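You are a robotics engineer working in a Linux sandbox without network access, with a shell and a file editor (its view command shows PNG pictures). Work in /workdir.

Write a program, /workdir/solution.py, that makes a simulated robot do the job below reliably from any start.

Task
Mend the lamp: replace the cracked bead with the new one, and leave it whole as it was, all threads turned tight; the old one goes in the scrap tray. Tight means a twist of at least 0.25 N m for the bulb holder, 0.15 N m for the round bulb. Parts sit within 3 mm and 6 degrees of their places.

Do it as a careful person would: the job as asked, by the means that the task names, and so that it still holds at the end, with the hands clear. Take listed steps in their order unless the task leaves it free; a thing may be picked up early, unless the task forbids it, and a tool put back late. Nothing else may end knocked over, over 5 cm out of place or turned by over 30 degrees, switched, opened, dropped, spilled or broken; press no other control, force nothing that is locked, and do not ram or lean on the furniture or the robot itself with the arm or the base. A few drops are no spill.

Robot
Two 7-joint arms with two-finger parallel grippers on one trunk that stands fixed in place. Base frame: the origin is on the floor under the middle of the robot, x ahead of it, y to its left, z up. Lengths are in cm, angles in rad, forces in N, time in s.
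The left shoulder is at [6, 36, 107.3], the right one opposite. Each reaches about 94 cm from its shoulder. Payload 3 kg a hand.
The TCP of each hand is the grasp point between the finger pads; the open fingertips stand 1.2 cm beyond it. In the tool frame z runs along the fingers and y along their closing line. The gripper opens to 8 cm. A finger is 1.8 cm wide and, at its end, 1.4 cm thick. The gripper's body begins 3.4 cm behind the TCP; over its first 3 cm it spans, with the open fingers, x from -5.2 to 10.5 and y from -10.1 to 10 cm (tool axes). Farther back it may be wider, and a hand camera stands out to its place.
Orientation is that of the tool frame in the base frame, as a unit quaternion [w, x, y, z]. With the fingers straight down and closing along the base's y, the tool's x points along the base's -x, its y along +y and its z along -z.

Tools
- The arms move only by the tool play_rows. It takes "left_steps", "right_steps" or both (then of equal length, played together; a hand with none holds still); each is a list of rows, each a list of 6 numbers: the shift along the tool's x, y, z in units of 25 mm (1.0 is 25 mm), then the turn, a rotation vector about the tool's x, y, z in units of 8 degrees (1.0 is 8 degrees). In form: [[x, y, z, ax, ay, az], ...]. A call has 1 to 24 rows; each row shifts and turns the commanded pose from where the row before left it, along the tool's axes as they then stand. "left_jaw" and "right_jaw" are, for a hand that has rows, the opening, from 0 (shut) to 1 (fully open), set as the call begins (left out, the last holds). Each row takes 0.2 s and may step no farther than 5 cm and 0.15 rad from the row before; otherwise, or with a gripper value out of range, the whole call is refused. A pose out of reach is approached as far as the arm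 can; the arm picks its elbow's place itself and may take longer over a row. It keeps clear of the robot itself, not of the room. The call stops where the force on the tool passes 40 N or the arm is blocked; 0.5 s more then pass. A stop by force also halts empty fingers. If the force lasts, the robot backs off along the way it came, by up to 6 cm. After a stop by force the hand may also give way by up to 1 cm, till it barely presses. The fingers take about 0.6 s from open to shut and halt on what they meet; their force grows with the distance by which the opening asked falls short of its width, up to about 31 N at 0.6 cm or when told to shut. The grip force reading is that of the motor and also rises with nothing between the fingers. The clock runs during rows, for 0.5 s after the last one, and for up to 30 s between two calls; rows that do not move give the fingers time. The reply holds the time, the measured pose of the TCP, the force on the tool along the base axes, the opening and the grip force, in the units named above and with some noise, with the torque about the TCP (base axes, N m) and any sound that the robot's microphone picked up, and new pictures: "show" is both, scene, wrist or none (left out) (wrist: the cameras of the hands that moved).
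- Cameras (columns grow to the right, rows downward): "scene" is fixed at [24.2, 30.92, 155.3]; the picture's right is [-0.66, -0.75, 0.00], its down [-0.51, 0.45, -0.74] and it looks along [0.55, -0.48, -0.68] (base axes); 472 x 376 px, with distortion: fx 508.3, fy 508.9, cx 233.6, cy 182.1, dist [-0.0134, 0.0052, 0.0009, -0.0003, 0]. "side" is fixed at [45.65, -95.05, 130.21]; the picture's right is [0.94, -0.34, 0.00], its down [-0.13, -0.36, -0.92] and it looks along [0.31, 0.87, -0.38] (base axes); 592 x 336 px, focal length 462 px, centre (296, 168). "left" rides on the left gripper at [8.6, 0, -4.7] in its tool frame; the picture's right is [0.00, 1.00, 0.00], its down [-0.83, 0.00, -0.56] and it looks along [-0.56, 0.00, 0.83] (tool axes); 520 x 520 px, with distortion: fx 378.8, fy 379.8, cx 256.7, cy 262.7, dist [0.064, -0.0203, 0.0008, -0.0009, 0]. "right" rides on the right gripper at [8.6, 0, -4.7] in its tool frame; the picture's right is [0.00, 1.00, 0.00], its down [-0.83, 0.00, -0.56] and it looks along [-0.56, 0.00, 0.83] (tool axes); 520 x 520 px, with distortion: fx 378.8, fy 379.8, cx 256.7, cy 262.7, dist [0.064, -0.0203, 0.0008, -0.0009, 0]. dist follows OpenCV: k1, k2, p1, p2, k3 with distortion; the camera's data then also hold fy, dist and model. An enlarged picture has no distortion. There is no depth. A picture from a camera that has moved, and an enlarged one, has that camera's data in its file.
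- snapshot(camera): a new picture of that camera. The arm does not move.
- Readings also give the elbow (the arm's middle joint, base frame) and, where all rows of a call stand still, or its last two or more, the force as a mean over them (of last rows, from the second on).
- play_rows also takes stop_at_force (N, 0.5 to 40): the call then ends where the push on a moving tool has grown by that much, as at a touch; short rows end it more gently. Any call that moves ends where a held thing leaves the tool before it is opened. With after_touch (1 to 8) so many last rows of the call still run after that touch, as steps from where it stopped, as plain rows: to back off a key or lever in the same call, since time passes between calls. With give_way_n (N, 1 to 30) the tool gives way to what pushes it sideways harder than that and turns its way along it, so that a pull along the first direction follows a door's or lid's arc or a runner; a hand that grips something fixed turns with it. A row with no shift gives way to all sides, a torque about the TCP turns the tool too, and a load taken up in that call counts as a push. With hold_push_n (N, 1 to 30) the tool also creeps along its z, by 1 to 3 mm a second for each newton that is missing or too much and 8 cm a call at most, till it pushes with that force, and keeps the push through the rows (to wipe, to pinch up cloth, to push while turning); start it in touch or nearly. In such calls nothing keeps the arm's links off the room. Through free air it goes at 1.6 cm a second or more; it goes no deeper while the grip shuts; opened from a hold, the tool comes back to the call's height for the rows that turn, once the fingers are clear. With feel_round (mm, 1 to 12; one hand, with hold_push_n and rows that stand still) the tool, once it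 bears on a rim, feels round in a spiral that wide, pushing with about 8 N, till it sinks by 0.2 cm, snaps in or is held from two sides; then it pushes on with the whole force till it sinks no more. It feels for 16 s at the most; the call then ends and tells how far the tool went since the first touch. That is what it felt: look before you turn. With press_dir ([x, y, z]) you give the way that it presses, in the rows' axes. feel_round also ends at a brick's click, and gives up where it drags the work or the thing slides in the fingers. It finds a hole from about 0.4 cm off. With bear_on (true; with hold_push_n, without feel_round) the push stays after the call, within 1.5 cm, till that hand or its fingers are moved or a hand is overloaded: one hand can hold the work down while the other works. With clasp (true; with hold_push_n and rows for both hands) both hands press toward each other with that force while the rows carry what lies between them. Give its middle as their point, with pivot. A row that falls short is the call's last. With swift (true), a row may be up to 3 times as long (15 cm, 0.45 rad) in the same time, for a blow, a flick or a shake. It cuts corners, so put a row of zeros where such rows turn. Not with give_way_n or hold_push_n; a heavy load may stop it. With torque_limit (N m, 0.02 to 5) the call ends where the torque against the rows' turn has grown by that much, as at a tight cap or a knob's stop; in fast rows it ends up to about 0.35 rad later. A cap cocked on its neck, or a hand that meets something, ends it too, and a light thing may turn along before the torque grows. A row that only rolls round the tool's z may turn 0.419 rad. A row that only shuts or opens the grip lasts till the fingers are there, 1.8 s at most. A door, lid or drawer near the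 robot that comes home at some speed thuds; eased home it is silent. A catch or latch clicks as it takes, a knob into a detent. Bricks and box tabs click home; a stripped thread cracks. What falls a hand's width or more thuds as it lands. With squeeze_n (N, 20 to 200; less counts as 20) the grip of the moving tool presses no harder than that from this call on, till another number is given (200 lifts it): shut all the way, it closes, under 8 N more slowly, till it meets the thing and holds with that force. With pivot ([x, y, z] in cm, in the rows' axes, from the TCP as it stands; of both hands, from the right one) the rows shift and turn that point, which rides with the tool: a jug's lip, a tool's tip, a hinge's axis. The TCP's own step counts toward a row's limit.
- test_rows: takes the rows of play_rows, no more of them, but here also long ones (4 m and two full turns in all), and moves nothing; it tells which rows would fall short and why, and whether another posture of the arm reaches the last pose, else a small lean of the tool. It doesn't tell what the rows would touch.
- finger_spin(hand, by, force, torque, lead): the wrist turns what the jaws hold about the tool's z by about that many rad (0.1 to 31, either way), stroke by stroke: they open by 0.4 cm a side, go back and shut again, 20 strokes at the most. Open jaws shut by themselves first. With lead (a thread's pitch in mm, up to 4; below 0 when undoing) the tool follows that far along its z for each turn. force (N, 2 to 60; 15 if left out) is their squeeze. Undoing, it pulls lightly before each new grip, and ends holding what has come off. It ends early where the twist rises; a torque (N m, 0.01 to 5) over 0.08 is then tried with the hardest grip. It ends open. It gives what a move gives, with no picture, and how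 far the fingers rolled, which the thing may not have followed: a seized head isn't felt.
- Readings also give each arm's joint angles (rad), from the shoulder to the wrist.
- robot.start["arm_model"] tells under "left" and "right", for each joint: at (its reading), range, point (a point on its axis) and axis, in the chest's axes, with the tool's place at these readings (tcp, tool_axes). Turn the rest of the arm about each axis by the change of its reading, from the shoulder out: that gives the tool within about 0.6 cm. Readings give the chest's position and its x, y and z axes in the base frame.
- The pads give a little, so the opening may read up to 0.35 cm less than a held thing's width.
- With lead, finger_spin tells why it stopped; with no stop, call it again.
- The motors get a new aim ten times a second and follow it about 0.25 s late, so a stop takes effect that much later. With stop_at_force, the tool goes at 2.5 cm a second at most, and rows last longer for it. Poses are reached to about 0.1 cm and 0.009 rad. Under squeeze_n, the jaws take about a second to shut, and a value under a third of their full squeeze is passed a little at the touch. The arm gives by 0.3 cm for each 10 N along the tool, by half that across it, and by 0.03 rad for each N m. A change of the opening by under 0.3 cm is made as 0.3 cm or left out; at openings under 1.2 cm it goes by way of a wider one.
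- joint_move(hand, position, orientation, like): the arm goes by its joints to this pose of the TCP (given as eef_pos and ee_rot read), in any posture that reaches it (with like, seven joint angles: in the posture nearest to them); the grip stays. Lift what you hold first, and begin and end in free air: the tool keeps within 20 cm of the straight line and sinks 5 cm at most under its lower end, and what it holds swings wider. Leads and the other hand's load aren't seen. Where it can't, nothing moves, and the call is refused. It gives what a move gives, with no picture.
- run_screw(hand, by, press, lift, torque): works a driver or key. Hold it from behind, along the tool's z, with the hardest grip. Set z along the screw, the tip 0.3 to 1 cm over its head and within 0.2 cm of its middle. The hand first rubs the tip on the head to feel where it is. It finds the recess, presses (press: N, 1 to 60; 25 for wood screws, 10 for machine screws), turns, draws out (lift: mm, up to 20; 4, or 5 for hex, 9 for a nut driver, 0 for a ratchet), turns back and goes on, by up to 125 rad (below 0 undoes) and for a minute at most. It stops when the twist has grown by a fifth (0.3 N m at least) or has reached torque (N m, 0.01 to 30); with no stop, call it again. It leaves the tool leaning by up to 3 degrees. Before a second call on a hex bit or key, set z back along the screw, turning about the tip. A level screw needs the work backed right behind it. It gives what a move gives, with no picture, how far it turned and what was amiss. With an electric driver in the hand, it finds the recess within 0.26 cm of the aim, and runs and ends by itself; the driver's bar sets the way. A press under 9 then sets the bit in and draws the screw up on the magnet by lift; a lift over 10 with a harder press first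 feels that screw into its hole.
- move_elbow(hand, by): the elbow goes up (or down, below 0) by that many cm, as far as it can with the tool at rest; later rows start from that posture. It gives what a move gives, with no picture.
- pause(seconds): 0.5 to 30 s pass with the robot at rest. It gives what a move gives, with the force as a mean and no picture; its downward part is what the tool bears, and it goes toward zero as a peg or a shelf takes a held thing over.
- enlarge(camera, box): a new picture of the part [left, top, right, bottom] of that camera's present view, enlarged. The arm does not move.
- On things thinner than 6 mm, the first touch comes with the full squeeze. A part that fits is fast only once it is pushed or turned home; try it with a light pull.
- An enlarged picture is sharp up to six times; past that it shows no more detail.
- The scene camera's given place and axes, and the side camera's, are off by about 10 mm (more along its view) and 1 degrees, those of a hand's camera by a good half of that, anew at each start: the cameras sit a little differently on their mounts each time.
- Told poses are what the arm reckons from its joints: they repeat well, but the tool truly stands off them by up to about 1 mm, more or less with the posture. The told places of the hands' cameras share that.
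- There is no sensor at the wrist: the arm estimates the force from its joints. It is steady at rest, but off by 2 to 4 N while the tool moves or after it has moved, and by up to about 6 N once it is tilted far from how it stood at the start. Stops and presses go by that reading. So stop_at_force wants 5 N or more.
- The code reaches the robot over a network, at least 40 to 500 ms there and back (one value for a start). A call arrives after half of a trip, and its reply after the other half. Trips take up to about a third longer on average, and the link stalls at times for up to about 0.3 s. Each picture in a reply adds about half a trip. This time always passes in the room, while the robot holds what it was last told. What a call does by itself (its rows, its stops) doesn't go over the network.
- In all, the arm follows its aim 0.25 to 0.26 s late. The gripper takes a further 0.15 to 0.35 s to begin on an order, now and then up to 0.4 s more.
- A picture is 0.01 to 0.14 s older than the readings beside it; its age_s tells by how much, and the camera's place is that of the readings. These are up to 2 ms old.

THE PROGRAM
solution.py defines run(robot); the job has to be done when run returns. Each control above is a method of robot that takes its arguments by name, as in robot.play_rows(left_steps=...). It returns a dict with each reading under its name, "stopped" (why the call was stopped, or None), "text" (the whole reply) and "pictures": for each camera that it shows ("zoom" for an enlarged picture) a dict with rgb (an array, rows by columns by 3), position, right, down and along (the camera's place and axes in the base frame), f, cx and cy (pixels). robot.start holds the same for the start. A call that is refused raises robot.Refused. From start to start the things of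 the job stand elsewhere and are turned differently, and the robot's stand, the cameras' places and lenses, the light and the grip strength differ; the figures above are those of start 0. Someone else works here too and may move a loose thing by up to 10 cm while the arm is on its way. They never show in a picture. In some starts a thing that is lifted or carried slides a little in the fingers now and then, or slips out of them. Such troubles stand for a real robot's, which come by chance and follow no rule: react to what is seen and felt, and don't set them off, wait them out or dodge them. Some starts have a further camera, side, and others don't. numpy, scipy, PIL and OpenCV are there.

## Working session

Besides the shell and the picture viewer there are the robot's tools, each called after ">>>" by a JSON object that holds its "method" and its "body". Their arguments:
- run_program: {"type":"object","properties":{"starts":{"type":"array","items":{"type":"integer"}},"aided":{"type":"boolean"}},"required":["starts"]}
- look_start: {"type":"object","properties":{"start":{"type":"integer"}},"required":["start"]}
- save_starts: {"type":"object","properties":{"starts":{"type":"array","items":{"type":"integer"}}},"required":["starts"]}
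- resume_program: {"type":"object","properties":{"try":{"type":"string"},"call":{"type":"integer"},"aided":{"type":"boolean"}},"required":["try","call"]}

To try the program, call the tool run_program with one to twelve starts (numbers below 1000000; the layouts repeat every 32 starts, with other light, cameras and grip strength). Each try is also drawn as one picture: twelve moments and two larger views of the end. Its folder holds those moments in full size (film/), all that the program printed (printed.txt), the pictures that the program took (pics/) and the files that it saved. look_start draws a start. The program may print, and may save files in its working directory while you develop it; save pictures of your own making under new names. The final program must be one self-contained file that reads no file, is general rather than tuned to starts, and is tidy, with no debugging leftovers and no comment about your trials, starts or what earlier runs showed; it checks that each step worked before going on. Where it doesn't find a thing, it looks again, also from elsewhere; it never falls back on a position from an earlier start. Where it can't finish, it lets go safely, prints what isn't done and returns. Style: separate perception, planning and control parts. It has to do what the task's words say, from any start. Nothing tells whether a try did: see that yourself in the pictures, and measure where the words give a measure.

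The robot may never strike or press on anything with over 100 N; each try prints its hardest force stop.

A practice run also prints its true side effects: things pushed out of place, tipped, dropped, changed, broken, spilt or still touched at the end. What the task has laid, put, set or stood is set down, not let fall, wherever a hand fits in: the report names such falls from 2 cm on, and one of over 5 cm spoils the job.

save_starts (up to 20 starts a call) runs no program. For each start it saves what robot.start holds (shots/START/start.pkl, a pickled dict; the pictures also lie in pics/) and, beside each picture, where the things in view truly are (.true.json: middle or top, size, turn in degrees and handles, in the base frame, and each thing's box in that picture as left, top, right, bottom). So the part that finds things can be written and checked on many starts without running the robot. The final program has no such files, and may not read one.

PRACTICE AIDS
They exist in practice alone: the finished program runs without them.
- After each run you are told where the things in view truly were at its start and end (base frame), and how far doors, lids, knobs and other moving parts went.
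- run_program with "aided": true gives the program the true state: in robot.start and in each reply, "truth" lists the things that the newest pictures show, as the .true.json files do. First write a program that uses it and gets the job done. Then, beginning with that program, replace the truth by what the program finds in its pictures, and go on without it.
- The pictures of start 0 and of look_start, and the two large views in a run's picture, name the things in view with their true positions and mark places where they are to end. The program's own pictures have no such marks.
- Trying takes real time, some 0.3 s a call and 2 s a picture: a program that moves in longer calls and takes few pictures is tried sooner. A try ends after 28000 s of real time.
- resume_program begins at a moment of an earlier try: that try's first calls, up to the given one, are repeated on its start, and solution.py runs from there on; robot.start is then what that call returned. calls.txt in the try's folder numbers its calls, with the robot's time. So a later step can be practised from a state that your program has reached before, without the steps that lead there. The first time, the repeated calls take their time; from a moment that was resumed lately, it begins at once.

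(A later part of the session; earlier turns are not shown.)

```bash
cd /workdir && sed -n 188,210p src/10_perception.py; cat src/20_planning.py
```

```text
        before, here, after = (contrast[:, tried + k] for k in (-1, 0, 1))
        sharpness = (here >= np.maximum(before, after)) * (here - (contrast[:, tried - 3] + contrast[:, tried + 3]) / 2)
        inside = np.max([mask[:, tried - k] * (1 - 0.5 * k / (gloss + 3)) for k in range(2, gloss + 4)], axis=0)
        outside = (mask[:, tried + 2] + mask[:, tried + 4]) / 2
        score = np.sqrt(ramp(sharpness, 0.01, 0.2)) * inside * (1 - 0.85 * outside)
        best = np.arange(len(pixels)), np.argmax(score * np.exp(-0.5 * (steps[tried] / reach) ** 2), axis=1)
        fraction = (before - after)[best] / np.minimum(2 * (before + after - 2 * here)[best], -1e-6)
        return steps[tried][best[1]] + np.clip(fraction, -0.5, 0.5), score[best] > 0.14

    @cached_property
    def bare_table(self):
        """A mask of the wide, smooth, grey regions."""
        _, saturation, value = cv2.split(self.hsv)
        smooth = np.log(cv2.GaussianBlur(self.rgb, (0, 0), 1.2) + 0.05)
        slope = np.sqrt(sum((g ** 2).sum(2) for g in np.gradient(smooth, axis=(0, 1))))
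        plain = (saturation < 0.22) & (value > 0.35) & (value < 1.5) & (slope < 0.045) & (self.clear() > 0)
        regions, count = ndimage.label(ndimage.binary_opening(plain, iterations=2))
        index = np.arange(1, count + 1)
        wide = ndimage.sum_labels(plain, regions, index) > 0.04 * plain.size
        grey = np.abs(ndimage.mean(value, regions, index) - 0.95) < 0.3
        return ndimage.binary_dilation(np.isin(regions, index[wide & grey]), iterations=2).astype(np.uint8)


# ======================================================================================
# Planning
# ======================================================================================

APPROACH = 5.0              # the hand looks and lines up this far short of a grip
STRETCHED = 0.467           # the elbow's angle when the arm is straight
AMPLE = 2.5                 # clearance beyond which more is no better
FAIR = 1.0                  # clearance under which the other arm is thought of
SCANT = 0.6                 # clearance under which nothing else matters in the choice of a pose
LEAST = 0.1                 # clearance under which a move is not made
PALM = 3.25                 # nothing between the fingers may come farther behind the TCP
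RIGHTING = np.radians(66)   # how far a fallen part is turned up at one go
CAMERA, CAMERA_AXIS = np.array([8.6, 0, -4.7]), np.array([-0.56, 0, 0.83])

# Balls (x, y, z, radius in the tool frame) that fill the hand, its camera and the last link.
HAND = np.array([(0, y, -5.6, 2.2) for y in range(-8, 9, 2)]
                + [(0, y, -9.4, 3.2) for y in (-7, -3.5, 0, 3.5, 7)]
                + [(-3.4, 0, -6.5, 1.8), (9, 0, -5.5, 2.1), (6, 0, -8, 1.4)]
                + [(0, 0, z, 4.6) for z in (-13, -16.5, -20.7, -24.5)])


def finger_balls(opening):
    y = opening / 2
    one = [(x, y + out, 1.2, 0) for x in (-0.9, 0.9) for out in (0, 1.4)]
    one += [(0, y + 1.0, -0.6, 1.1), (0, y + 1.3, -2.3, 1.3)]
    return np.vstack([one, np.array(one) * [1, -1, 1, 1]])


class Kinematics:
    """Foretells an arm's posture along many paths at once."""

    def __init__(self, readings, side):
        model = readings['arm_model'][side]
        chest = np.array(readings['chest axes']).T
        self.rest = np.array(model['at'])
        self.limits = np.array(model['range'])
        self.points = np.array(model['point']) @ chest.T + readings['chest position']
        self.axes = unit(np.array(model['axis']) @ chest.T)
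        self.tcp = chest @ model['tcp'] + readings['chest position']
        self.tool = chest @ np.array(model['tool_axes']).T
        self.shoulder = self.points[0]
        self.outward = np.sign(self.shoulder[1])
        self.to_elbow = np.sign(self.axes[4] @ (self.points[3] - self.points[4]))
        self.to_inside = -self.outward * np.sign(self.axes[5, 1])

    def forward(self, joints):
        """TCP, tool axes, and each joint's point and axis, for rows of joint angles."""
        turn = np.tile(np.eye(3), (len(joints), 1, 1))
        offset = np.zeros((len(joints), 3))
        points, axes = [], []
        for point, axis, angle in zip(self.points, self.axes, (joints - self.rest).T):
            points.append(turn @ point + offset)
            axes.append(turn @ axis)
            turn = turn @ Rotation.from_rotvec(np.outer(angle, axis)).as_matrix()
            offset = points[-1] - turn @ point
        return turn @ self.tcp + offset, turn @ self.tool, np.stack(points, 1), np.stack(axes, 1)

    def follow(self, joints, poses):
        """The joint angles that reach the poses with the least motion, and the cm that remain."""
        wanted = axes_of(poses)
        for _ in range(3):
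            tcp, tool, points, axes = self.forward(joints)
            error = np.c_[(poses[:, :3] - tcp) / 100, np.cross(tool, wanted, axis=1).sum(2) / 2]
            columns = np.concatenate([np.cross(axes, tcp[:, None] - points) / 100, axes], 2)
            gram = columns.transpose(0, 2, 1) @ columns + 2e-5 * np.eye(6)
            step = (columns @ np.linalg.solve(gram, error[..., None]))[..., 0]
            joints = joints + np.clip(step, -0.3, 0.3)
        return joints, 100 * np.linalg.norm(error[:, :3], axis=1)

    def balls(self, joints, fingers):
        """Centres and radii of balls that fill the fingers, the hand and the forearm."""
        tcp, tool, points, axes = self.forward(joints)
        local = np.vstack([fingers, HAND, (0, 6 * self.outward, -12.8, 3.2)])
        centres = tcp[:, None] + local[:, :3] @ tool.transpose(0, 2, 1)
        wrist, back, inward = points[:, 5], self.to_elbow * axes[:, 4], self.to_inside * axes[:, 5]
        arm = [((wrist + tcp - 20.7 * tool[..., 2]) / 2, 5.5), (wrist, 5.5), (wrist + 5 * inward, 5.5)]
        arm += [(wrist + k * back + 8.5 * inward, 4.6) for k in (0, 6, 12, 18)]
        arm += [(wrist + k * back, 6.0) for k in (22, 28, 34, 40)]
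        return (np.concatenate([centres, np.stack([c for c, _ in arm], 1)], 1),
                np.r_[local[:, 3], [r for _, r in arm]])


@dataclass
class Plan:
    pose: np.ndarray
    margin: float           # the least clearance or spare reach on the way there


def attitudes(arm, point, pitches=(0,), rolls=(0,)):
    """Tool poses at a point for every spin that the wrist allows, and these pitches and rolls in degrees.

    A pitch turns the hand about its closing line, the camera going up; a roll tips that line.
    """
    spins = arm.heading(point) + arm.model.outward * np.arange(-3.4, 1.9, 0.2)
    angles = np.stack(np.meshgrid(spins, np.radians(pitches), np.radians(rolls)), -1).reshape(-1, 3)
    return pose_of(np.tile(point[:3], (len(angles), 1)), Rotation.from_euler('ZYX', angles).as_matrix(), angles[:, 0])


class Planner:
    """Chooses poses and places so that the arms reach them and touch nothing on the way."""

    def __init__(self, scene):
        self.scene = scene

    # ---- ways and clearances

    def travel_height(self, held=None):
        return self.scene.lamp_top() + max(6.0, held.grip + 2.8 if held else 0.0)

    def gate(self, arm):
        """Where the hand comes to the table and leaves it: before the edge, well clear of the left corner."""
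        table = self.scene.table
        point = [table.front - 6, min(arm.model.shoulder[1], table.left - 16), self.travel_height() + 6]
        return upright(point, arm.heading(point))

    def route(self, arm, goal):
        """Up, across, and down to just short of the goal (or goals)."""
        near, height = backed_off(goal, APPROACH), self.travel_height(arm.held)
        first = self.gate(arm) if arm.resting else at_height(arm.aim, max(arm.aim[2], height))
        return [first, at_height(near, np.maximum(height, near[..., 2])), near]

    def columns(self, without):
        """The known things as upright cylinders: x, y, radius, top."""
        found = []
        for part, pose in self.scene.things().items():
            if part is BASE:
                x, y, z = pose[:3]
                found += [(x, y, BASE.radius, z + FOOT_HEIGHT), (x, y, 2.3, z + BASE_SEAT - 1)]
                found += [] if BASE in without else [(x, y, 0.6, z + BASE.height)]
            elif part is not TRAY and part not in without:
                for piece in SHAPES[part]:
                    points = piece.placed(pose).points
                    found.append((*points.mean(0)[:2], apart(points, points.mean(0)).max(), points[:, 2].max()))
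        return found

    def distance(self, points, without=()):
        """From points to the nearest thing on or beside the table."""
        table, tray = self.scene.table, self.scene.places.get(TRAY)
        x, y, z = np.moveaxis(points, -1, 0)
        # A drying rack stands against the table's left edge and leans out over its front part.
        gaps = [(table.front + 28.8 - (z - table.level) / 3 - x, table.left + 1.7 - y)]
        gaps += [(np.hypot(x - cx, y - cy) - radius, z - top) for cx, cy, radius, top in self.columns(without)]
        if tray is not None:
            to_wall = (np.abs((points - tray[:3]) @ frame_of(tray))[..., :2] - TRAY_SIZE / 2 + 0.15).max(-1)
            gaps.append((np.abs(to_wall) - 0.15, z - tray[2] - TRAY.height))
        return np.min([table.distance(points)] + [np.hypot(np.maximum(a, 0), np.maximum(b, 0)) for a, b in gaps], axis=0)

    def margins(self, arm, goals, opening, without=()):
        """For each goal, the least clearance or spare reach on the way there."""
        model, fingers = arm.model, finger_balls(opening)
        corners = [np.broadcast_to(p, goals.shape) for p in [arm.aim, *self.route(arm, goals), goals]]
        joints = np.tile(arm.joints, (len(goals), 1))
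        margin = np.full(len(goals), AMPLE)
        for leg, steps in enumerate((6, 12, 4, 3)):
            for share in np.arange(1, steps + 1) / steps:
                joints, short = model.follow(joints, corners[leg] + share * (corners[leg + 1] - corners[leg]))
                if leg == 0:
                    continue
                centres, radii = model.balls(joints, fingers)
                clearance = self.distance(centres, without) - radii
                above = centres[..., 2] - radii - self.scene.table.level
                to_limit = np.minimum(joints - model.limits[:, 0], model.limits[:, 1] - joints).min(1)
                margin = np.min([margin,
                                 clearance[:, :len(fingers)].min(1) * 4,
                                 clearance[:, len(fingers):].min(1),
                                 above[:, len(fingers):].min(1) + 0.7,
                                 (joints[:, 3] - STRETCHED - 0.15) * 9,
                                 (to_limit - 0.08) * 12,
                                 (0.3 - short) * 12], axis=0)
        return margin

    def best(self, arm, goals, opening, without=(), cost=0.0, limit=AMPLE):
        """The best of the goals; plain poses are preferred. The limit caps each goal's margin."""
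        margin = np.minimum(self.margins(arm, goals, opening, without), limit)
        effort = 0.06 * np.abs(goals[:, 5] - arm.aim[5]) + 0.08 * np.abs(goals[:, 5] - arm.heading(goals))
        choice = np.argmax(margin - 10 * np.maximum(SCANT - margin, 0) - effort - 0.3 * tilt_of(goals) - cost)
        return Plan(goals[choice], margin[choice])

    # ---- looking

    def vantage(self, arm, point, taken=(), distances=(30, 38)):
        """A pose from which the camera has the point in its middle, from another side than those taken."""
        poses = attitudes(arm, point, (-20, 0, 20))
        poses = np.vstack([shifted(poses, -axes_of(poses) @ (CAMERA + d * CAMERA_AXIS)) for d in distances])
        poses = poses[poses[:, 2] > self.travel_height(arm.held) - 2]
        alike = sum(np.maximum(1.6 - np.abs(poses[:, 5] - pose[5]), 0) for pose in taken)
        return self.best(arm, poses, 8, cost=alike + 0.03 * np.linalg.norm(poses[:, :3] - point[:3], axis=1))

    # ---- taking

    def rise_for_rod(self, poses):
        """How much higher the hand must be for its palm to clear the rod's tip."""
        along = axes_of(poses)[..., 2]
        behind = ((poses[..., :3] - self.scene.rod_tip()) * along).sum(-1) + 0.45 * np.sin(tilt_of(poses))
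        return np.maximum(behind - PALM, 0) / -along[..., 2]

    def round_part(self, part, place, poses, on_rod):
        """The poses, moved to where the fingers reach well round the part, and how far short of that they stay."""
        poses = np.array(poses)
        poses[..., :3] = point_on(place, part.grip) - axes_of(poses)[..., 2] * (-0.3 if part is TOP else 0.5)
        tips = poses[..., 2, None] + axes_of(poses)[..., 2, :] @ finger_balls(part.width)[[0, 1, 2, 3, 6, 7, 8, 9], :3].T
        rise = np.maximum(solid(part, place)[:, 2].min() + 0.13 - tips.min(-1), 0)
        if on_rod:
            rise = np.maximum(rise, self.rise_for_rod(poses))
        return shifted(poses, rise[..., None] * UP), rise

    def grips(self, arm, part, place, poses, on_rod):
        """Grips with these attitudes, their costs, and the things that the hand may come close to."""
        poses, rise = self.round_part(part, place, poses, on_rod)
        return poses, 1.2 * rise, (part, BASE, *self.scene.stack) if on_rod else (part,)

    def grip(self, arm, part, for_rod=False):
        """The best grip on a part; for the rod, one in which it can be put on there."""
        scene = self.scene
        place, on_rod, opening = scene.place(part), part in scene.stack, part.width + 1.6
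        if tilt_of(place) > 0.3:
            return self.righting_grip(arm, part)
        pitches, rolls = (0,) if on_rod and part is not OLD_BEAD else (-15, 0, 15, 30, 44), (0,)
        if part in (NEW_BEAD, OLD_BEAD) and not (on_rod or for_rod):
            pitches, rolls = (*pitches, 53), (-20, -10, 0, 10, 20)
        poses, cost, near = self.grips(arm, part, place, attitudes(arm, place, pitches, rolls), on_rod)
        cost = cost + 2 * np.abs(axes_of(poses)[:, 2, 1]) + (part not in (NEW_BEAD, OLD_BEAD)) * tilt_of(poses)
        limit = AMPLE
        if for_rod:
            there, short, close = self.grips(arm, part, scene.seat(), attitudes(arm, scene.seat(), pitches), True)
            limit = self.margins(arm, there, opening, close).reshape(len(pitches), -1).max(1).repeat(len(poses) // len(pitches))
            cost = cost + 0.7 * short
        return self.best(arm, poses, opening, near, cost, limit)

    def righting_grip(self, arm, part):
        """A grip on a fallen part in which the hand can turn it toward upright, about the closing line."""
        place = self.scene.place(part)
        way = np.arctan2(-place[3], place[4])
        swing = min(tilt_of(place), RIGHTING)
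        angles = np.array([(way + side * np.pi, pitch, 0) for side in range(-3, 4) for pitch in np.radians(np.arange(-30, 64, 6))])
        poses = pose_of(np.zeros((len(angles), 3)), Rotation.from_euler('ZYX', angles).as_matrix(), angles[:, 0])
        afterwards = angles[:, 1] - swing * np.cos(angles[:, 0] - way)
        askew = np.arccos(np.clip(frame_of(poses)[:, :, 2] @ frame_of(place)[:, 2], -1, 1))
        usable = (np.abs(poses[:, 5] - arm.heading(place)) < 3.5) & (askew < (1.2 if part is TOP else 2.2))
        usable &= (afterwards > (-0.7 if part is TOP else -0.45)) & (afterwards < 0.9)
        if not usable.any():
            return Plan(place, -np.inf)
        poses, cost, near = self.grips(arm, part, place, poses[usable], False)
        return self.best(arm, poses, part.width + 1.6, near, cost + np.abs(afterwards[usable]))

    # ---- putting

    def placing(self, arm, point, without=()):
        """The best pose that has the held part upright on a point, or as nearly so as it can be turned."""
        tilt = max(arm.fallen - RIGHTING, 0)
        spins = attitudes(arm, point)[:, 5]
        turns = Rotation.from_rotvec(np.outer(spins - arm.load()[5], UP))
        lean = turns.apply([*unit(arm.load()[3:5]) * tilt, 0])[:, :2]
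        places = np.c_[np.tile(point[:3], (len(spins), 1)), lean, spins]
        places[:, 2] += point[2] - solid(arm.held, places[0])[:, 2].min()
        return self.best(arm, arm.tool_for(places), arm.held.width + 1.4, without)

    def mounting(self, arm):
        return self.placing(arm, self.scene.seat(), (BASE, *self.scene.stack))

    def setting_aside(self, arm, users, avoid=()):
        """The best pose that has the held part on a free spot which the given arms reach."""
        plans = []
        for spot in [s for s in self.free_spots(arm.held, users) if all(apart(s, a) > 6 for a in avoid)][:60:5]:
            plans.append(self.placing(arm, spot))
            if plans[-1].margin > 0.8 * AMPLE:
                break
        return max(plans, key=lambda p: p.margin, default=Plan(arm.aim, -np.inf))

    def discarding(self, arm):
        """The best pose that has the cracked bead on the tray's floor."""
        tray = self.scene.places[TRAY]
        held = arm.held is OLD_BEAD
        middle = axes_of(arm.pose).T @ (point_on(arm.load(), OLD_BEAD.grip) - arm.pose[:3]) if held else 0.5 * UP
        toward = unit((arm.model.shoulder - tray[:3]) * [1, 1, 0])
        poses = attitudes(arm, tray[:3] + UP * (TRAY_FLOOR + 2.0), (-15, 0, 15, 30, 44, 54), (-12, 0, 12))
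        poses = shifted(poses, -axes_of(poses) @ middle)
        # A far tray may be reached only with the bead off its middle, or a little short of its floor.
        nearer, higher = np.repeat([(0, 0), (1.2, 0), (1.2, 0.6), (1.2, 1.2)], len(poses), axis=0).T
        poses = shifted(np.tile(poses, (4, 1)), np.outer(nearer, toward) + np.outer(higher, UP))
        up = axes_of(arm.pose).T @ frame_of(arm.load())[:, 2] if held else -UP
        tipped = np.arccos(np.clip(axes_of(poses)[:, 2] @ up, -1, 1))
        return self.best(arm, poses, OLD_BEAD.width + 0.6, (OLD_BEAD,), 0.4 * nearer + 1.5 * higher + 0.8 * tipped)

    def free_spots(self, part, arms):
        """Free places on the table that these arms reach easily, the handiest first."""
        table, lamp = self.scene.table, self.scene.places[BASE]
        x, y = (g.ravel() for g in np.meshgrid(np.arange(table.front + 6, table.front + 34, 1.5),
                                               np.arange(lamp[1] - 36, table.left - 6, 1.5)))
        spots = np.c_[x, y, np.full(len(x), table.level)]
        room = self.distance(spots + UP, (part,)) - part.radius
        headroom = self.distance(spots + UP * (part.grip + 5), (part,))
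        reach = np.max([apart(spots, arm.model.shoulder) for arm in arms], axis=0)
        cost = (0.12 * apart(spots, lamp) + 0.5 * np.maximum(5 - room, 0)
                + 0.5 * np.maximum(11 - headroom, 0) + 0.3 * np.maximum(table.front + 11 - x, 0)
                + 0.3 * np.maximum(y - table.left + 13, 0) + 0.3 * np.maximum(reach - 70, 0))
        if len(arms) == 1:
            cost += 0.25 * np.maximum(y - lamp[1] + 13, 0)
        # A tall part is kept out from under the forearm's way to the things still to be reached.
        for far in {NEW_BEAD, TRAY} & set(self.scene.places) - {part}:
            way = arms[0].heading(spots) - arms[0].heading(self.scene.places[far])
            cost += 0.05 * part.height * np.maximum(13 - reach * np.abs(way), 0)
        usable = (room > 2.8) & (reach < 78)
        return spots[usable][np.argsort(cost[usable])]
```

```bash
cd /workdir && cat src/30_control.py
```

```text
# ======================================================================================
# Control
# ======================================================================================

MAX_ROWS = 24
FIRM = 12.0                 # N: a push that seats a part and is well above the noise of the force reading


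class Arm:
    """One arm: its readings, the pose it was last told, what it holds, and its basic moves."""

    def __init__(self, robot, side):
        self.robot, self.side = robot, side
        self.model, self.camera = Kinematics(robot.start, side), Camera()
        self.read(robot.start)
        self.aim = self.pose.copy()
        self.resting = False
        self.held = None
        self.grasp = None       # the held part's axes and place in the tool frame
        self.fallen = 0.0       # its tilt when it was taken

    def heading(self, point):
        way = np.asarray(point)[..., :2] - self.model.shoulder[:2]
        return np.arctan2(way[..., 1], way[..., 0])

    def read(self, reply):
        def reading(name):
            return np.array(reply[f'{self.side}_{name}'], float)

        self.reply = reply
        self.joints, self.width = reading('joint angles'), float(reading('width'))
        self.force = reading('mean force' if f'{self.side}_mean force' in reply else 'wrist_force')
        self.twist = reading('moment')[2]
        position, axes = reading('eef_pos'), Rotation.from_quat(np.roll(reading('ee_rot'), -1)).as_matrix()
        self.pose = pose_of(position, axes @ FINGERS_DOWN, self.heading(position) + self.model.outward * self.joints[6])

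    # ---- the held part

    def hold(self, part, place):
        """Note that the part is in the fingers and has this pose now."""
        axes = axes_of(self.pose)
        self.held = part
        self.grasp = axes.T @ frame_of(np.r_[place[:5], self.pose[5]]), axes.T @ (place[:3] - self.pose[:3])

    def load(self):
        """The held part's pose."""
        axes = axes_of(self.pose)
        return pose_of(self.pose[:3] + axes @ self.grasp[1], axes @ self.grasp[0], self.pose[5])

    def tool_for(self, place):
        """The tool's pose (or poses) that has the held part at this one."""
        axes = frame_of(place) @ self.grasp[0].T
        return pose_of(place[..., :3] - axes @ self.grasp[1], axes @ FINGERS_DOWN, place[..., 5])

    def height_to_rest(self, level):
        """The TCP's height at which the held part would touch this level."""
        return self.pose[2] + level - solid(self.held, self.load())[:, 2].min()

    # ---- moves

    def play(self, poses, opening=None, **options):
        """Go through the poses, one to a row. Returns why the call was stopped, if it was."""
        rows, last = [], self.aim
        for pose in poses:
            axes = axes_of(last)
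            turn = Rotation.from_matrix(axes.T @ axes_of(pose)).as_rotvec()
            rows.append(np.round(np.r_[axes.T @ (pose - last)[:3] / 2.5, turn / np.radians(8)], 6).tolist())
            last = pose
        if opening is not None:
            options[f'{self.side}_jaw'] = float(np.clip(opening / 8, 0, 1))
        try:
            self.read(self.robot.play_rows(**{f'{self.side}_steps': rows}, **options))
        except self.robot.Refused as refusal:
            raise Trouble(f'a move of the {self.side} arm was refused: {refusal}') from None
        stopped = self.reply['stopped']
        self.aim = np.array(self.pose if stopped or 'hold_push_n' in options else last)
        if self.held and self.width < self.held.width - 0.9:
            part, self.held = self.held, None
            raise Trouble(f'the {part.name} slipped out of the fingers')
        return stopped

    def move(self, *corners, opening=None):
        """Through free air, easing in and out at each corner."""
        calls, last = [[]], self.aim
        for corner in corners:
            change = corner - last
            rows = max(np.linalg.norm(change[:3]) / 2.8, (np.hypot(*change[3:5]) + abs(change[5])) / 0.09)
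            pieces = int(rows // (MAX_ROWS - 1)) + 1
            share = np.arange(1, int(rows / pieces) + 2) / (int(rows / pieces) + 1)
            for piece in range(pieces):
                if len(calls[-1]) + len(share) > MAX_ROWS:
                    calls.append([])
                calls[-1] += list(last + np.outer(piece + share ** 2 * (3 - 2 * share), change) / pieces)
            last = corner
        self.resting = False
        for poses in calls:
            stopped = self.play(poses, opening)
            if stopped:
                raise Trouble(f'the {self.side} arm was stopped on its way: {stopped}')
        if np.linalg.norm((self.pose - self.aim)[:3]) > 0.4:
            self.aim = self.pose.copy()

    def settle(self, goal, within=0.1):
        """Move to the goal and take out what error is left."""
        self.move(goal)
        for _ in range(2):
            error = (goal - self.pose)[:3]
            if np.linalg.norm(error) > within:
                self.play([shifted(self.aim, error)] * 2)

    def sink_to(self, goal):
        """Come down on the goal, taking out the error without turning back, for friction would bring it in again."""
        self.move(shifted(goal, 1.4 * UP))
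        for height in (0.7, 0.0):
            self.play([shifted(goal, height * UP + (self.aim - self.pose)[:3])] * 2)

    def feel_toward(self, goal, step, force=6.0):
        """Go straight to the goal in short steps. True if something was met before it."""
        change = goal - self.aim
        count = int(max(np.linalg.norm(change[:3]) / step, np.linalg.norm(change[3:]) / 0.05)) + 1
        poses = list(np.linspace(self.aim, goal, count + 1)[1:])
        for first in range(0, count, MAX_ROWS):
            if self.play(poses[first:first + MAX_ROWS], stop_at_force=force):
                return True
        return False

    def lower(self, goal, beyond=0.9):
        """Lower the held part till it bears, at about the goal. Returns how far above that it ended."""
        if self.pose[2] > goal[2] + 1.3:
            self.feel_toward(shifted(goal, UP), 0.3, FIRM)
        for _ in range(4):
            if not self.feel_toward(shifted(goal, -beyond * UP), 0.1, FIRM) or self.pose[2] < goal[2] + 0.3:
                break
        return self.pose[2] - goal[2]

    def nudge(self, by):
        self.play([shifted(self.aim, by)] * 3)

    def set_opening(self, opening):
        self.play([self.aim], opening)

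    def shut_on(self, part):
        self.set_opening(0)
        if abs(self.width + 0.2 - part.width) > 0.45:
            raise Trouble(f'the fingers missed the {part.name}')

    def roll(self, angle, rise=0.0, **options):
        """Spin about the fingers' axis, anticlockwise seen from above."""
        goal = self.aim + [0, 0, rise, 0, 0, angle]
        return self.play(np.linspace(self.aim, goal, int(abs(angle) / 0.38) + 2)[1:], **options)

    def press(self, force, unloaded):
        """Bear down with this force, and with none sideways."""
        for _ in range(8):
            load = self.force - unloaded
            if abs(load[2] - force) < 0.05 * force + 1.9:
                return
            self.nudge([load[0] / 120, load[1] / 120, np.clip((load[2] - force) / 22, -0.4, 0.4)])

    def ease_off(self):
        """Stop bearing down."""
        self.nudge(UP * (self.pose[2] - self.aim[2]))

    def take_view(self):
        self.play([self.aim], show='wrist')
        return View(self.camera, self.reply['pictures'][self.side], self.pose, self.width)
```

```bash
cd /workdir && cat src/40_job.py
```

```text
class Workspace:
    """Brings the arms to the table, one at a time, and lets them look for things."""

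    # Views of the lamp for the camera's calibration: x, y, height over the lamp's top, pitch, spin.
    ROUNDS = [(-3, 0, 11, 0, 0), (-5, 0, 6, -0.45, 0), (0, 0, 5, 0, -1.2), (0, 0, 6, 0, 0.4),
              (0, 0, 5, 0, 1.7), (0, 0, 7, 0, 3.0), (-4, 0, 8, 0.4, 3.0)]

    def __init__(self, robot):
        self.right, self.left = Arm(robot, 'right'), Arm(robot, 'left')
        self.active = self.right
        self.surveyed = False
        self.scene = Scene(stack=[OLD_BEAD, RING, COLLAR, TOP])
        self.eyes, self.planner = Eyes(self.scene), Planner(self.scene)

    def rest(self, arm):
        """Draw the hand up and back, off the table."""
        if arm.resting:
            return
        x, y, z = arm.model.shoulder
        if self.scene.table:
            gate = self.planner.gate(arm)
            way = [at_height(arm.aim, max(arm.aim[2], gate[2] - 6)), np.r_[gate[:3], arm.aim[3:]]]
        else:
            way = [np.r_[min(arm.aim[0], x + 42), arm.aim[1] + 5 * arm.model.outward, arm.aim[2:]]]
        arm.move(*way, upright([x + 30, 1.25 * y, z + 6]))
        arm.resting = True

    def use(self, arm):
        """Let this arm have the table."""
        if arm is not self.active:
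            self.rest(self.active)
            self.active = arm
        if not arm.camera.calibrated:
            views = []
            for _ in range(2):
                views.append(self.look_at(arm, point_on(self.scene.places[BASE], 5), [v.tool for v in views]))
            self.eyes.calibrate(views, 0.1)
            if not arm.camera.calibrated:
                raise Trouble(f'the {arm.side} camera could not be calibrated')

    def travel(self, arm, plan, purpose, opening=None):
        """To just short of the planned pose."""
        if plan.margin < LEAST:
            raise Trouble(f'there is no room to {purpose}')
        arm.move(*self.planner.route(arm, plan.pose), opening=opening)

    def look(self, arm):
        """A view from where the hand is. It also tells how a held part sits."""
        view = arm.take_view()
        if arm.held:
            arm.hold(arm.held, self.eyes.in_hand(view, arm.held, arm.load()))
            view.foreground += [piece.placed(arm.load()) for piece in SHAPES[arm.held]]
        return view

    def look_at(self, arm, point, taken=()):
        plan = self.planner.vantage(arm, point, taken)
        if plan.margin > SCANT:
            arm.move(*self.planner.route(arm, plan.pose)[:2], plan.pose, opening=None if arm.held else 8)
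        return self.look(arm)

    def views_round(self, arm, point):
        """Views from where the hand is, then of the point from three sides, then of the whole table."""
        if not arm.resting:
            yield self.look(arm)
        table, taken = self.scene.table, []
        for _ in range(3):
            yield self.look_at(arm, np.r_[point[:2], table.level + 2], taken)
            taken.append(arm.pose)
        for y in table.left - np.array([10, 30, 50]):
            for x in table.front + np.array([10, 28]):
                yield self.look_at(arm, np.array([x, y, table.level]))
                yield self.look_at(arm, np.array([x, y, table.level]), [arm.pose])

    def locate(self, arm, part, around=None):
        """Find a thing anew. True if the hand did not have to move for it."""
        if around is None:
            around = self.scene.things().get(part, self.scene.places[BASE])
        for count, view in enumerate(self.views_round(arm, around)):
            if self.eyes.spot(view, part, around):
                return count == 0
        if part is not BASE:
            self.scene.forget(part)
        raise Trouble(f'the {part.name} is nowhere to be seen')

    def survey(self):
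        """Find the lamp, calibrate the right camera on it, find the rest and map the table."""
        arm, scene, eyes = self.right, self.scene, self.eyes
        self.rest(self.left)
        views = []
        for ahead, across in ((46, 2), (46, 32), (40, 17), (40, -14)):
            arm.move(upright(arm.model.shoulder + [ahead, across, 11]), opening=8)
            views.append(self.look(arm))
            if len(views) > 1 and eyes.find_lamp(views):
                break
        else:
            raise Trouble('the lamp is nowhere to be seen')
        for x, y, height, pitch, spin in self.ROUNDS:
            lamp = scene.places[BASE]
            way = Rotation.from_rotvec(UP * arm.heading(lamp))
            frame = (way * Rotation.from_euler('ZY', [spin, pitch])).as_matrix()
            point = np.r_[lamp[:2], scene.lamp_top() + height] + way.apply([x, y, 0])
            arm.move(pose_of(point, frame, arm.heading(lamp) + spin))
            views.append(self.look(arm))
            eyes.calibrate(views, 1.5)
        if not arm.camera.calibrated:
            raise Trouble('the right camera could not be calibrated')
        eyes.map_table(views)
        for part in (TRAY, NEW_BEAD):
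            if not any(eyes.spot(view, part, scene.places[BASE]) for view in views[::-1]):
                self.locate(arm, part)
        eyes.map_table(views)
        self.surveyed = True


class Thread:
    """Turns the lamp's top by its bulb, stroke by stroke."""

    STROKE = np.radians(190)
    FIRST_TURN = np.radians(35)
    STEP = np.radians(8)
    RESERVE = np.radians(100)       # of the turn by which the top came off, so much may have been under load
    RISE = 0.1 / (2 * np.pi)        # cm for each rad
    STEADYING, BRACING = 13, 26     # N: pushes that keep the lamp's foot from sliding and from turning along
    SNUG = 0.25                     # N m: a twist that tells that the top has come to its seat
    # Friction may be part of the twist, so far more is wanted than the task asks; less with each further step.
    TIGHT = (0.52, 0.46, 0.40, 0.34)

    def __init__(self, space):
        self.space, self.arm, self.scene = space, space.right, space.scene
        self.slack = 0.0            # how far the top is known to turn before it comes to its seat
        self.twist = 0.0            # to which it has been turned tight

    def regrip(self, spin):
        """Open, turn the hand to this spin from its heading and take the bulb. Returns the unloaded force."""
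        arm = self.arm
        arm.held = None
        arm.set_opening(TOP.width + 1.2)
        spin += arm.heading(arm.pose)
        arm.roll(spin - arm.aim[5])
        self.space.eyes.follow_base(arm.take_view())
        arm.settle(upright(point_on(self.scene.seat(TOP), TOP.grip - 0.1), spin))
        unloaded = arm.force
        arm.shut_on(TOP)
        return unloaded

    def holds(self, unloaded):
        """Pull lightly: does the top stay down?"""
        arm = self.arm
        arm.press(0, unloaded)
        lifted = shifted(arm.aim, UP)
        for _ in range(3):
            if not arm.feel_toward(lifted, 0.08, 5.5):
                return arm.force[2] - unloaded[2] < -8
            if arm.pose[2] < lifted[2] - 0.75:
                break
        return True

    def undo(self):
        """Unscrew the top. It ends in the fingers, just off its thread."""
        arm = self.arm
        for _ in range(16):
            unloaded = self.regrip(-0.85)
            arm.hold(TOP, shifted(self.scene.seat(TOP), UP * self.slack * self.RISE))
            arm.press(self.STEADYING, unloaded)
            arm.roll(self.STROKE, self.STROKE * self.RISE)
            if not self.holds(unloaded):
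                return
            self.slack += self.STROKE
            arm.press(0, unloaded)
        arm.held = None
        raise Trouble('the bulb holder does not come off')

    def catch(self, unloaded):
        """Give the top, which was just put on, a short turn. True if its thread has caught."""
        self.arm.press(6, unloaded)
        self.arm.roll(-self.FIRST_TURN)
        if not self.holds(unloaded):
            return False
        self.slack -= self.FIRST_TURN
        self.arm.press(0, unloaded)
        return True

    def run_on(self):
        """Screw the top on briskly, as far as its thread is known to run free."""
        arm = self.arm
        while self.slack > self.RESERVE + 0.3:
            unloaded = self.regrip(self.STROKE - 0.85)
            arm.press(self.STEADYING, unloaded)
            angle, before = min(self.STROKE, self.slack - self.RESERVE), arm.pose[5]
            resisted = arm.roll(-angle, -angle * self.RISE, torque_limit=0.25)
            turned = before - arm.pose[5]
            self.slack = 0.0 if resisted and turned < 0.5 else self.slack - max(turned, 0.1)
            arm.ease_off()

    def turn_by_feel(self, steps):
        """Turn by so many short steps, or till the twist rises. Returns the twist that was on the bulb at the end."""
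        arm = self.arm
        arm.press(self.BRACING, self.regrip(2.9))
        twists = [arm.twist]
        for _ in range(steps):
            arm.roll(-self.STEP)
            twists.append(arm.twist)
            if np.mean(twists[-2:]) - np.mean(twists[:-5][-6:] or twists[:1]) > 1.1 * self.SNUG:
                break
        # The reading drifts as the arm moves, so the twist is told by what goes when the fingers let go.
        arm.ease_off()
        arm.set_opening(TOP.width + 1.2)
        return twists[-1] - arm.twist

    def do_up(self):
        """Screw the top on and turn it tight. The twist goes through the bulb, which gets as tight."""
        self.run_on()
        for _ in range(12):
            twist = self.turn_by_feel(30)
            for wanted in self.TIGHT:
                if twist > wanted:
                    self.twist = twist
                    return
                if twist < self.SNUG:
                    break
                twist = self.turn_by_feel(1)
        raise Trouble('the bulb holder does not get tight')


class Hands:
    """Takes parts and puts them down."""

    ROUND_ABOUT = [(0, 0, 0)] + [(0.26 * np.cos(a), 0.26 * np.sin(a), 0) for a in np.arange(6) * np.pi / 3]

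    def __init__(self, space, thread):
        self.space, self.thread = space, thread
        self.scene, self.planner = space.scene, space.planner
        self.part = None            # the one last handled

    def reach_for(self, arm, part, for_rod=False):
        """Bring the open fingers round the part."""
        self.part = part
        for _ in range(5):
            planned = self.scene.place(part)
            plan = self.planner.grip(arm, part, for_rod)
            self.space.travel(arm, plan, f'take the {part.name}', part.width + 1.6)
            if not self.space.locate(arm, part):
                continue
            error = point_on(self.scene.place(part), part.grip) - point_on(planned, part.grip)
            if np.linalg.norm(error) > 0.8 or np.linalg.norm((self.scene.place(part) - planned)[3:5]) > 0.2:
                continue
            goal = shifted(plan.pose, error)
            arm.move(backed_off(goal, APPROACH))
            if not arm.feel_toward(goal, 0.45, 8):
                return arm.settle(goal)
            if np.linalg.norm((arm.pose - goal)[:3]) < 0.3:
                return arm.move(at_height(goal, arm.pose[2] + 0.1))
            arm.move(backed_off(goal, APPROACH))
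        raise Trouble(f'the fingers did not get round the {part.name}')

    def take(self, arm, part, for_rod=False):
        scene = self.scene
        self.space.use(arm)
        self.reach_for(arm, part, for_rod)
        place = scene.place(part)
        arm.fallen = tilt_of(place)
        if part is TOP and part in scene.stack:
            self.thread.undo()
        else:
            arm.shut_on(part)
            arm.hold(part, place)
        scene.forget(part)
        self.lift(arm)
        self.space.look(arm)

    def lift(self, arm):
        """Raise the held part off the table, or up over the rod's tip."""
        place, tip = arm.load(), self.scene.rod_tip()
        rise = max(tip[2] + 1.0 - place[2], 0) if apart(place, tip) < 1.0 else 1.5
        goal = shifted(arm.aim, rise * UP)
        if all(arm.feel_toward(goal, 0.4, 8) for _ in range(2)):
            raise Trouble(f'the {arm.held.name} is stuck')

    def let_go(self, arm, gap=1.4):
        """Open the fingers, draw back, and see where the part is."""
        part, place = arm.held, arm.load()
        arm.held = None
        self.scene.put(part, place)
        arm.set_opening(part.width + gap)
        arm.move(backed_off(arm.aim, APPROACH))
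        self.space.locate(arm, part, place)

    def set_aside(self, arm, users):
        """Stand the held part on a free spot that the given arms reach."""
        part, tried = arm.held, []
        for _ in range(3):
            plan = self.planner.setting_aside(arm, users, tried)
            self.space.travel(arm, plan, f'set the {part.name} down')
            self.space.look(arm)
            goal = at_height(plan.pose, arm.height_to_rest(self.scene.table.level))
            arm.move(shifted(goal, 3 * UP))
            if arm.lower(goal) < 0.6:
                return self.let_go(arm)
            tried.append(goal)
        raise Trouble(f'something is in the way wherever the {part.name} is to stand')

    def discard(self, arm):
        """Lay the cracked bead in the tray."""
        scene = self.scene
        for _ in range(4):
            planned = scene.places[TRAY]
            plan = self.planner.discarding(arm)
            self.space.travel(arm, Plan(shifted(plan.pose, 3 * UP), plan.margin), 'reach the scrap tray')
            if self.space.locate(arm, TRAY) and apart(scene.places[TRAY], planned) < 1.0:
                goal = shifted(plan.pose, (scene.places[TRAY] - planned)[:3])
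                resting = arm.height_to_rest(scene.table.level + TRAY_FLOOR)
                goal[2] = max(goal[2] - 0.35, resting)
                arm.move(shifted(goal, 3 * UP))
                if arm.lower(goal, 0.9 * (goal[2] == resting)) < 0.8:
                    return self.let_go(arm, 0.6)
        raise Trouble('the cracked bead did not go into the scrap tray')

    def thread_on(self, arm):
        """Bring the held part down over the rod's tip, trying round about if it stands on it. True if it went on."""
        tip, unloaded = self.scene.rod_tip(), arm.force
        over = arm.tool_for(upright(tip + 0.7 * UP, arm.load()[5]))
        for aside in self.ROUND_ABOUT:
            arm.sink_to(shifted(over, aside))
            arm.feel_toward(shifted(arm.aim, -2.0 * UP), 0.1, FIRM)
            if arm.load()[2] < tip[2] - 0.26:
                return arm.held is not TOP or self.thread.catch(unloaded)
            self.lift(arm)
        return False

    def put_on_rod(self, arm):
        scene, part = self.scene, arm.held
        for _ in range(4):
            plan = self.planner.mounting(arm)
            over = shifted(plan.pose, UP * (scene.rod_tip()[2] + 0.8 - scene.seat()[2]))
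            self.space.travel(arm, Plan(over, plan.margin), f'put the {part.name} on the rod')
            if self.space.locate(arm, BASE) and self.thread_on(arm):
                break
        else:
            raise Trouble(f'the {part.name} did not find the rod')
        if part is not TOP:
            seated = shifted(arm.aim, UP * (scene.seat()[2] - arm.load()[2]))
            short = self.planner.rise_for_rod(shifted(seated, -0.5 * UP))
            if arm.lower(shifted(seated, UP * max(short - 0.5, 0)), max(0.5 - short, 0)) > 0.6:
                raise Trouble(f'the {part.name} did not go down to its seat')
        self.let_go(arm)

    def recover(self):
        """After a mishap: put down what is held, draw back, and find the part again."""
        arm, scene, part = self.space.active, self.scene, self.part
        if arm.held:
            try:
                self.lift(arm)
                return self.set_aside(arm, [arm])
            except Trouble:
                if arm.held:
                    arm.feel_toward(at_height(arm.aim, scene.table.level + 1.3), 0.2, 6)
                    arm.held = None
        if part is not None and not arm.resting:
            fell = arm.pose
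            arm.set_opening(max(arm.width + 0.6, part.width + 1.6))
            arm.move(backed_off(arm.aim, APPROACH))
            self.space.locate(arm, part, scene.things().get(part, fell))


class Job:
    """Decides from the state of the lamp what is to be done next."""

    MENDED = [NEW_BEAD, RING, COLLAR, TOP]
    MOST_STEPS = 40

    def __init__(self, robot):
        self.space = Workspace(robot)
        self.thread = Thread(self.space)
        self.hands = Hands(self.space, self.thread)
        self.scene, self.planner = self.space.scene, self.space.planner
        self.right, self.left = self.space.right, self.space.left
        self.checked = False

    def scrapped(self):
        place = self.scene.places.get(OLD_BEAD)
        return place is not None and self.scene.in_tray(place)

    def next_step(self):
        """What is to be done next, in words and as a function; None when the job is done."""
        scene, stack = self.scene, self.scene.stack
        if not self.space.surveyed:
            return 'finding the things', self.space.survey
        for part in (*self.MENDED, OLD_BEAD, TRAY):
            if scene.place(part) is None:
                return f'finding the {part.name}', lambda: self.space.locate(self.space.active, part)
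        if stack != self.MENDED[:len(stack)] and stack[-1] is not OLD_BEAD:
            return f'taking the {stack[-1].name} off', lambda: self.move_aside(self.right, stack[-1], [self.right])
        if not self.scrapped():
            return 'putting the cracked bead in the scrap tray', self.scrap
        if stack != self.MENDED:
            part = self.MENDED[len(stack)]
            return f'putting the {part.name} on', lambda: self.mount(part)
        if not self.thread.twist:
            return 'turning the top tight', self.tighten
        return None if self.checked else ('the last check', self.check)

    def move_aside(self, arm, part, users):
        self.hands.take(arm, part)
        self.hands.set_aside(arm, users)

    def abler(self, plan_for):
        """The arm with more room for something, the right one if it has enough, and its margin."""
        right = plan_for(self.right).margin
        left = plan_for(self.left).margin if right < FAIR else -np.inf
        return (self.left, left) if left > right else (self.right, right)

    def scrap(self):
        giver, _ = self.abler(self.planner.discarding)
        if OLD_BEAD in self.scene.stack:
            taker = self.right
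        elif self.planner.grip(giver, OLD_BEAD).margin > SCANT:
            taker = giver
        else:
            taker, _ = self.abler(lambda arm: self.planner.grip(arm, OLD_BEAD))
        self.hands.take(taker, OLD_BEAD)
        if taker is giver:
            self.hands.discard(giver)
        else:
            self.hands.set_aside(taker, [self.right, self.left])

    def mount(self, part):
        fallen = tilt_of(self.scene.place(part)) > 0.3
        direct = -np.inf if fallen else self.planner.grip(self.right, part, for_rod=True).margin
        if direct < FAIR:
            arm, margin = self.abler(lambda arm: self.planner.grip(arm, part))
            if margin > direct + 0.4:
                return self.move_aside(arm, part, [self.right] if arm is self.right else [self.right, self.left])
        self.hands.take(self.right, part, for_rod=True)
        self.hands.put_on_rod(self.right)

    def tighten(self):
        arm = self.right
        self.space.use(arm)
        self.hands.reach_for(arm, TOP)
        self.thread.do_up()
        arm.move(backed_off(arm.aim, APPROACH))

    def check(self):
        """See that the top is right down on the collar."""
        arm, scene = self.right, self.scene
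        self.space.use(arm)
        for view in self.space.views_round(arm, scene.places[BASE]):
            top = self.space.eyes.follow_base(view) and self.space.eyes.on_rod(view, TOP)
            if isinstance(top, np.ndarray):
                break
        else:
            raise Trouble('the lamp is not seen whole')
        if top[2] > scene.seat(TOP)[2] + 0.25:
            self.thread.twist = 0.0
            raise Trouble('the top is not right down on the collar')
        self.checked = True

    def run(self):
        """Work till the job is done or too much has gone wrong. Returns what is left undone, or None."""
        mishaps = []
        for _ in range(self.MOST_STEPS):
            step = self.next_step()
            if step is None or mishaps and mishaps.count(mishaps[-1]) > 3:
                break
            try:
                step[1]()
            except Trouble as trouble:
                mishaps.append(str(trouble))
                print(f'Trouble with {step[0]}: {trouble}.')
                try:
                    self.hands.recover()
                except Trouble as further:
                    print(f'Trouble in recovering: {further}.')
        step = self.next_step()
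        return step and step[0]


def run(robot):
    job = Job(robot)
    undone = job.run()
    try:
        job.space.rest(job.space.active)
    except Trouble as trouble:
        print(f'The hand could not be drawn back: {trouble}')
    if undone:
        print(f'The lamp is not mended: the work stopped at {undone}.')
    else:
        print(f'The lamp is mended, tight to {job.thread.twist:.2f} N m, and the cracked bead is in the scrap tray.')
```

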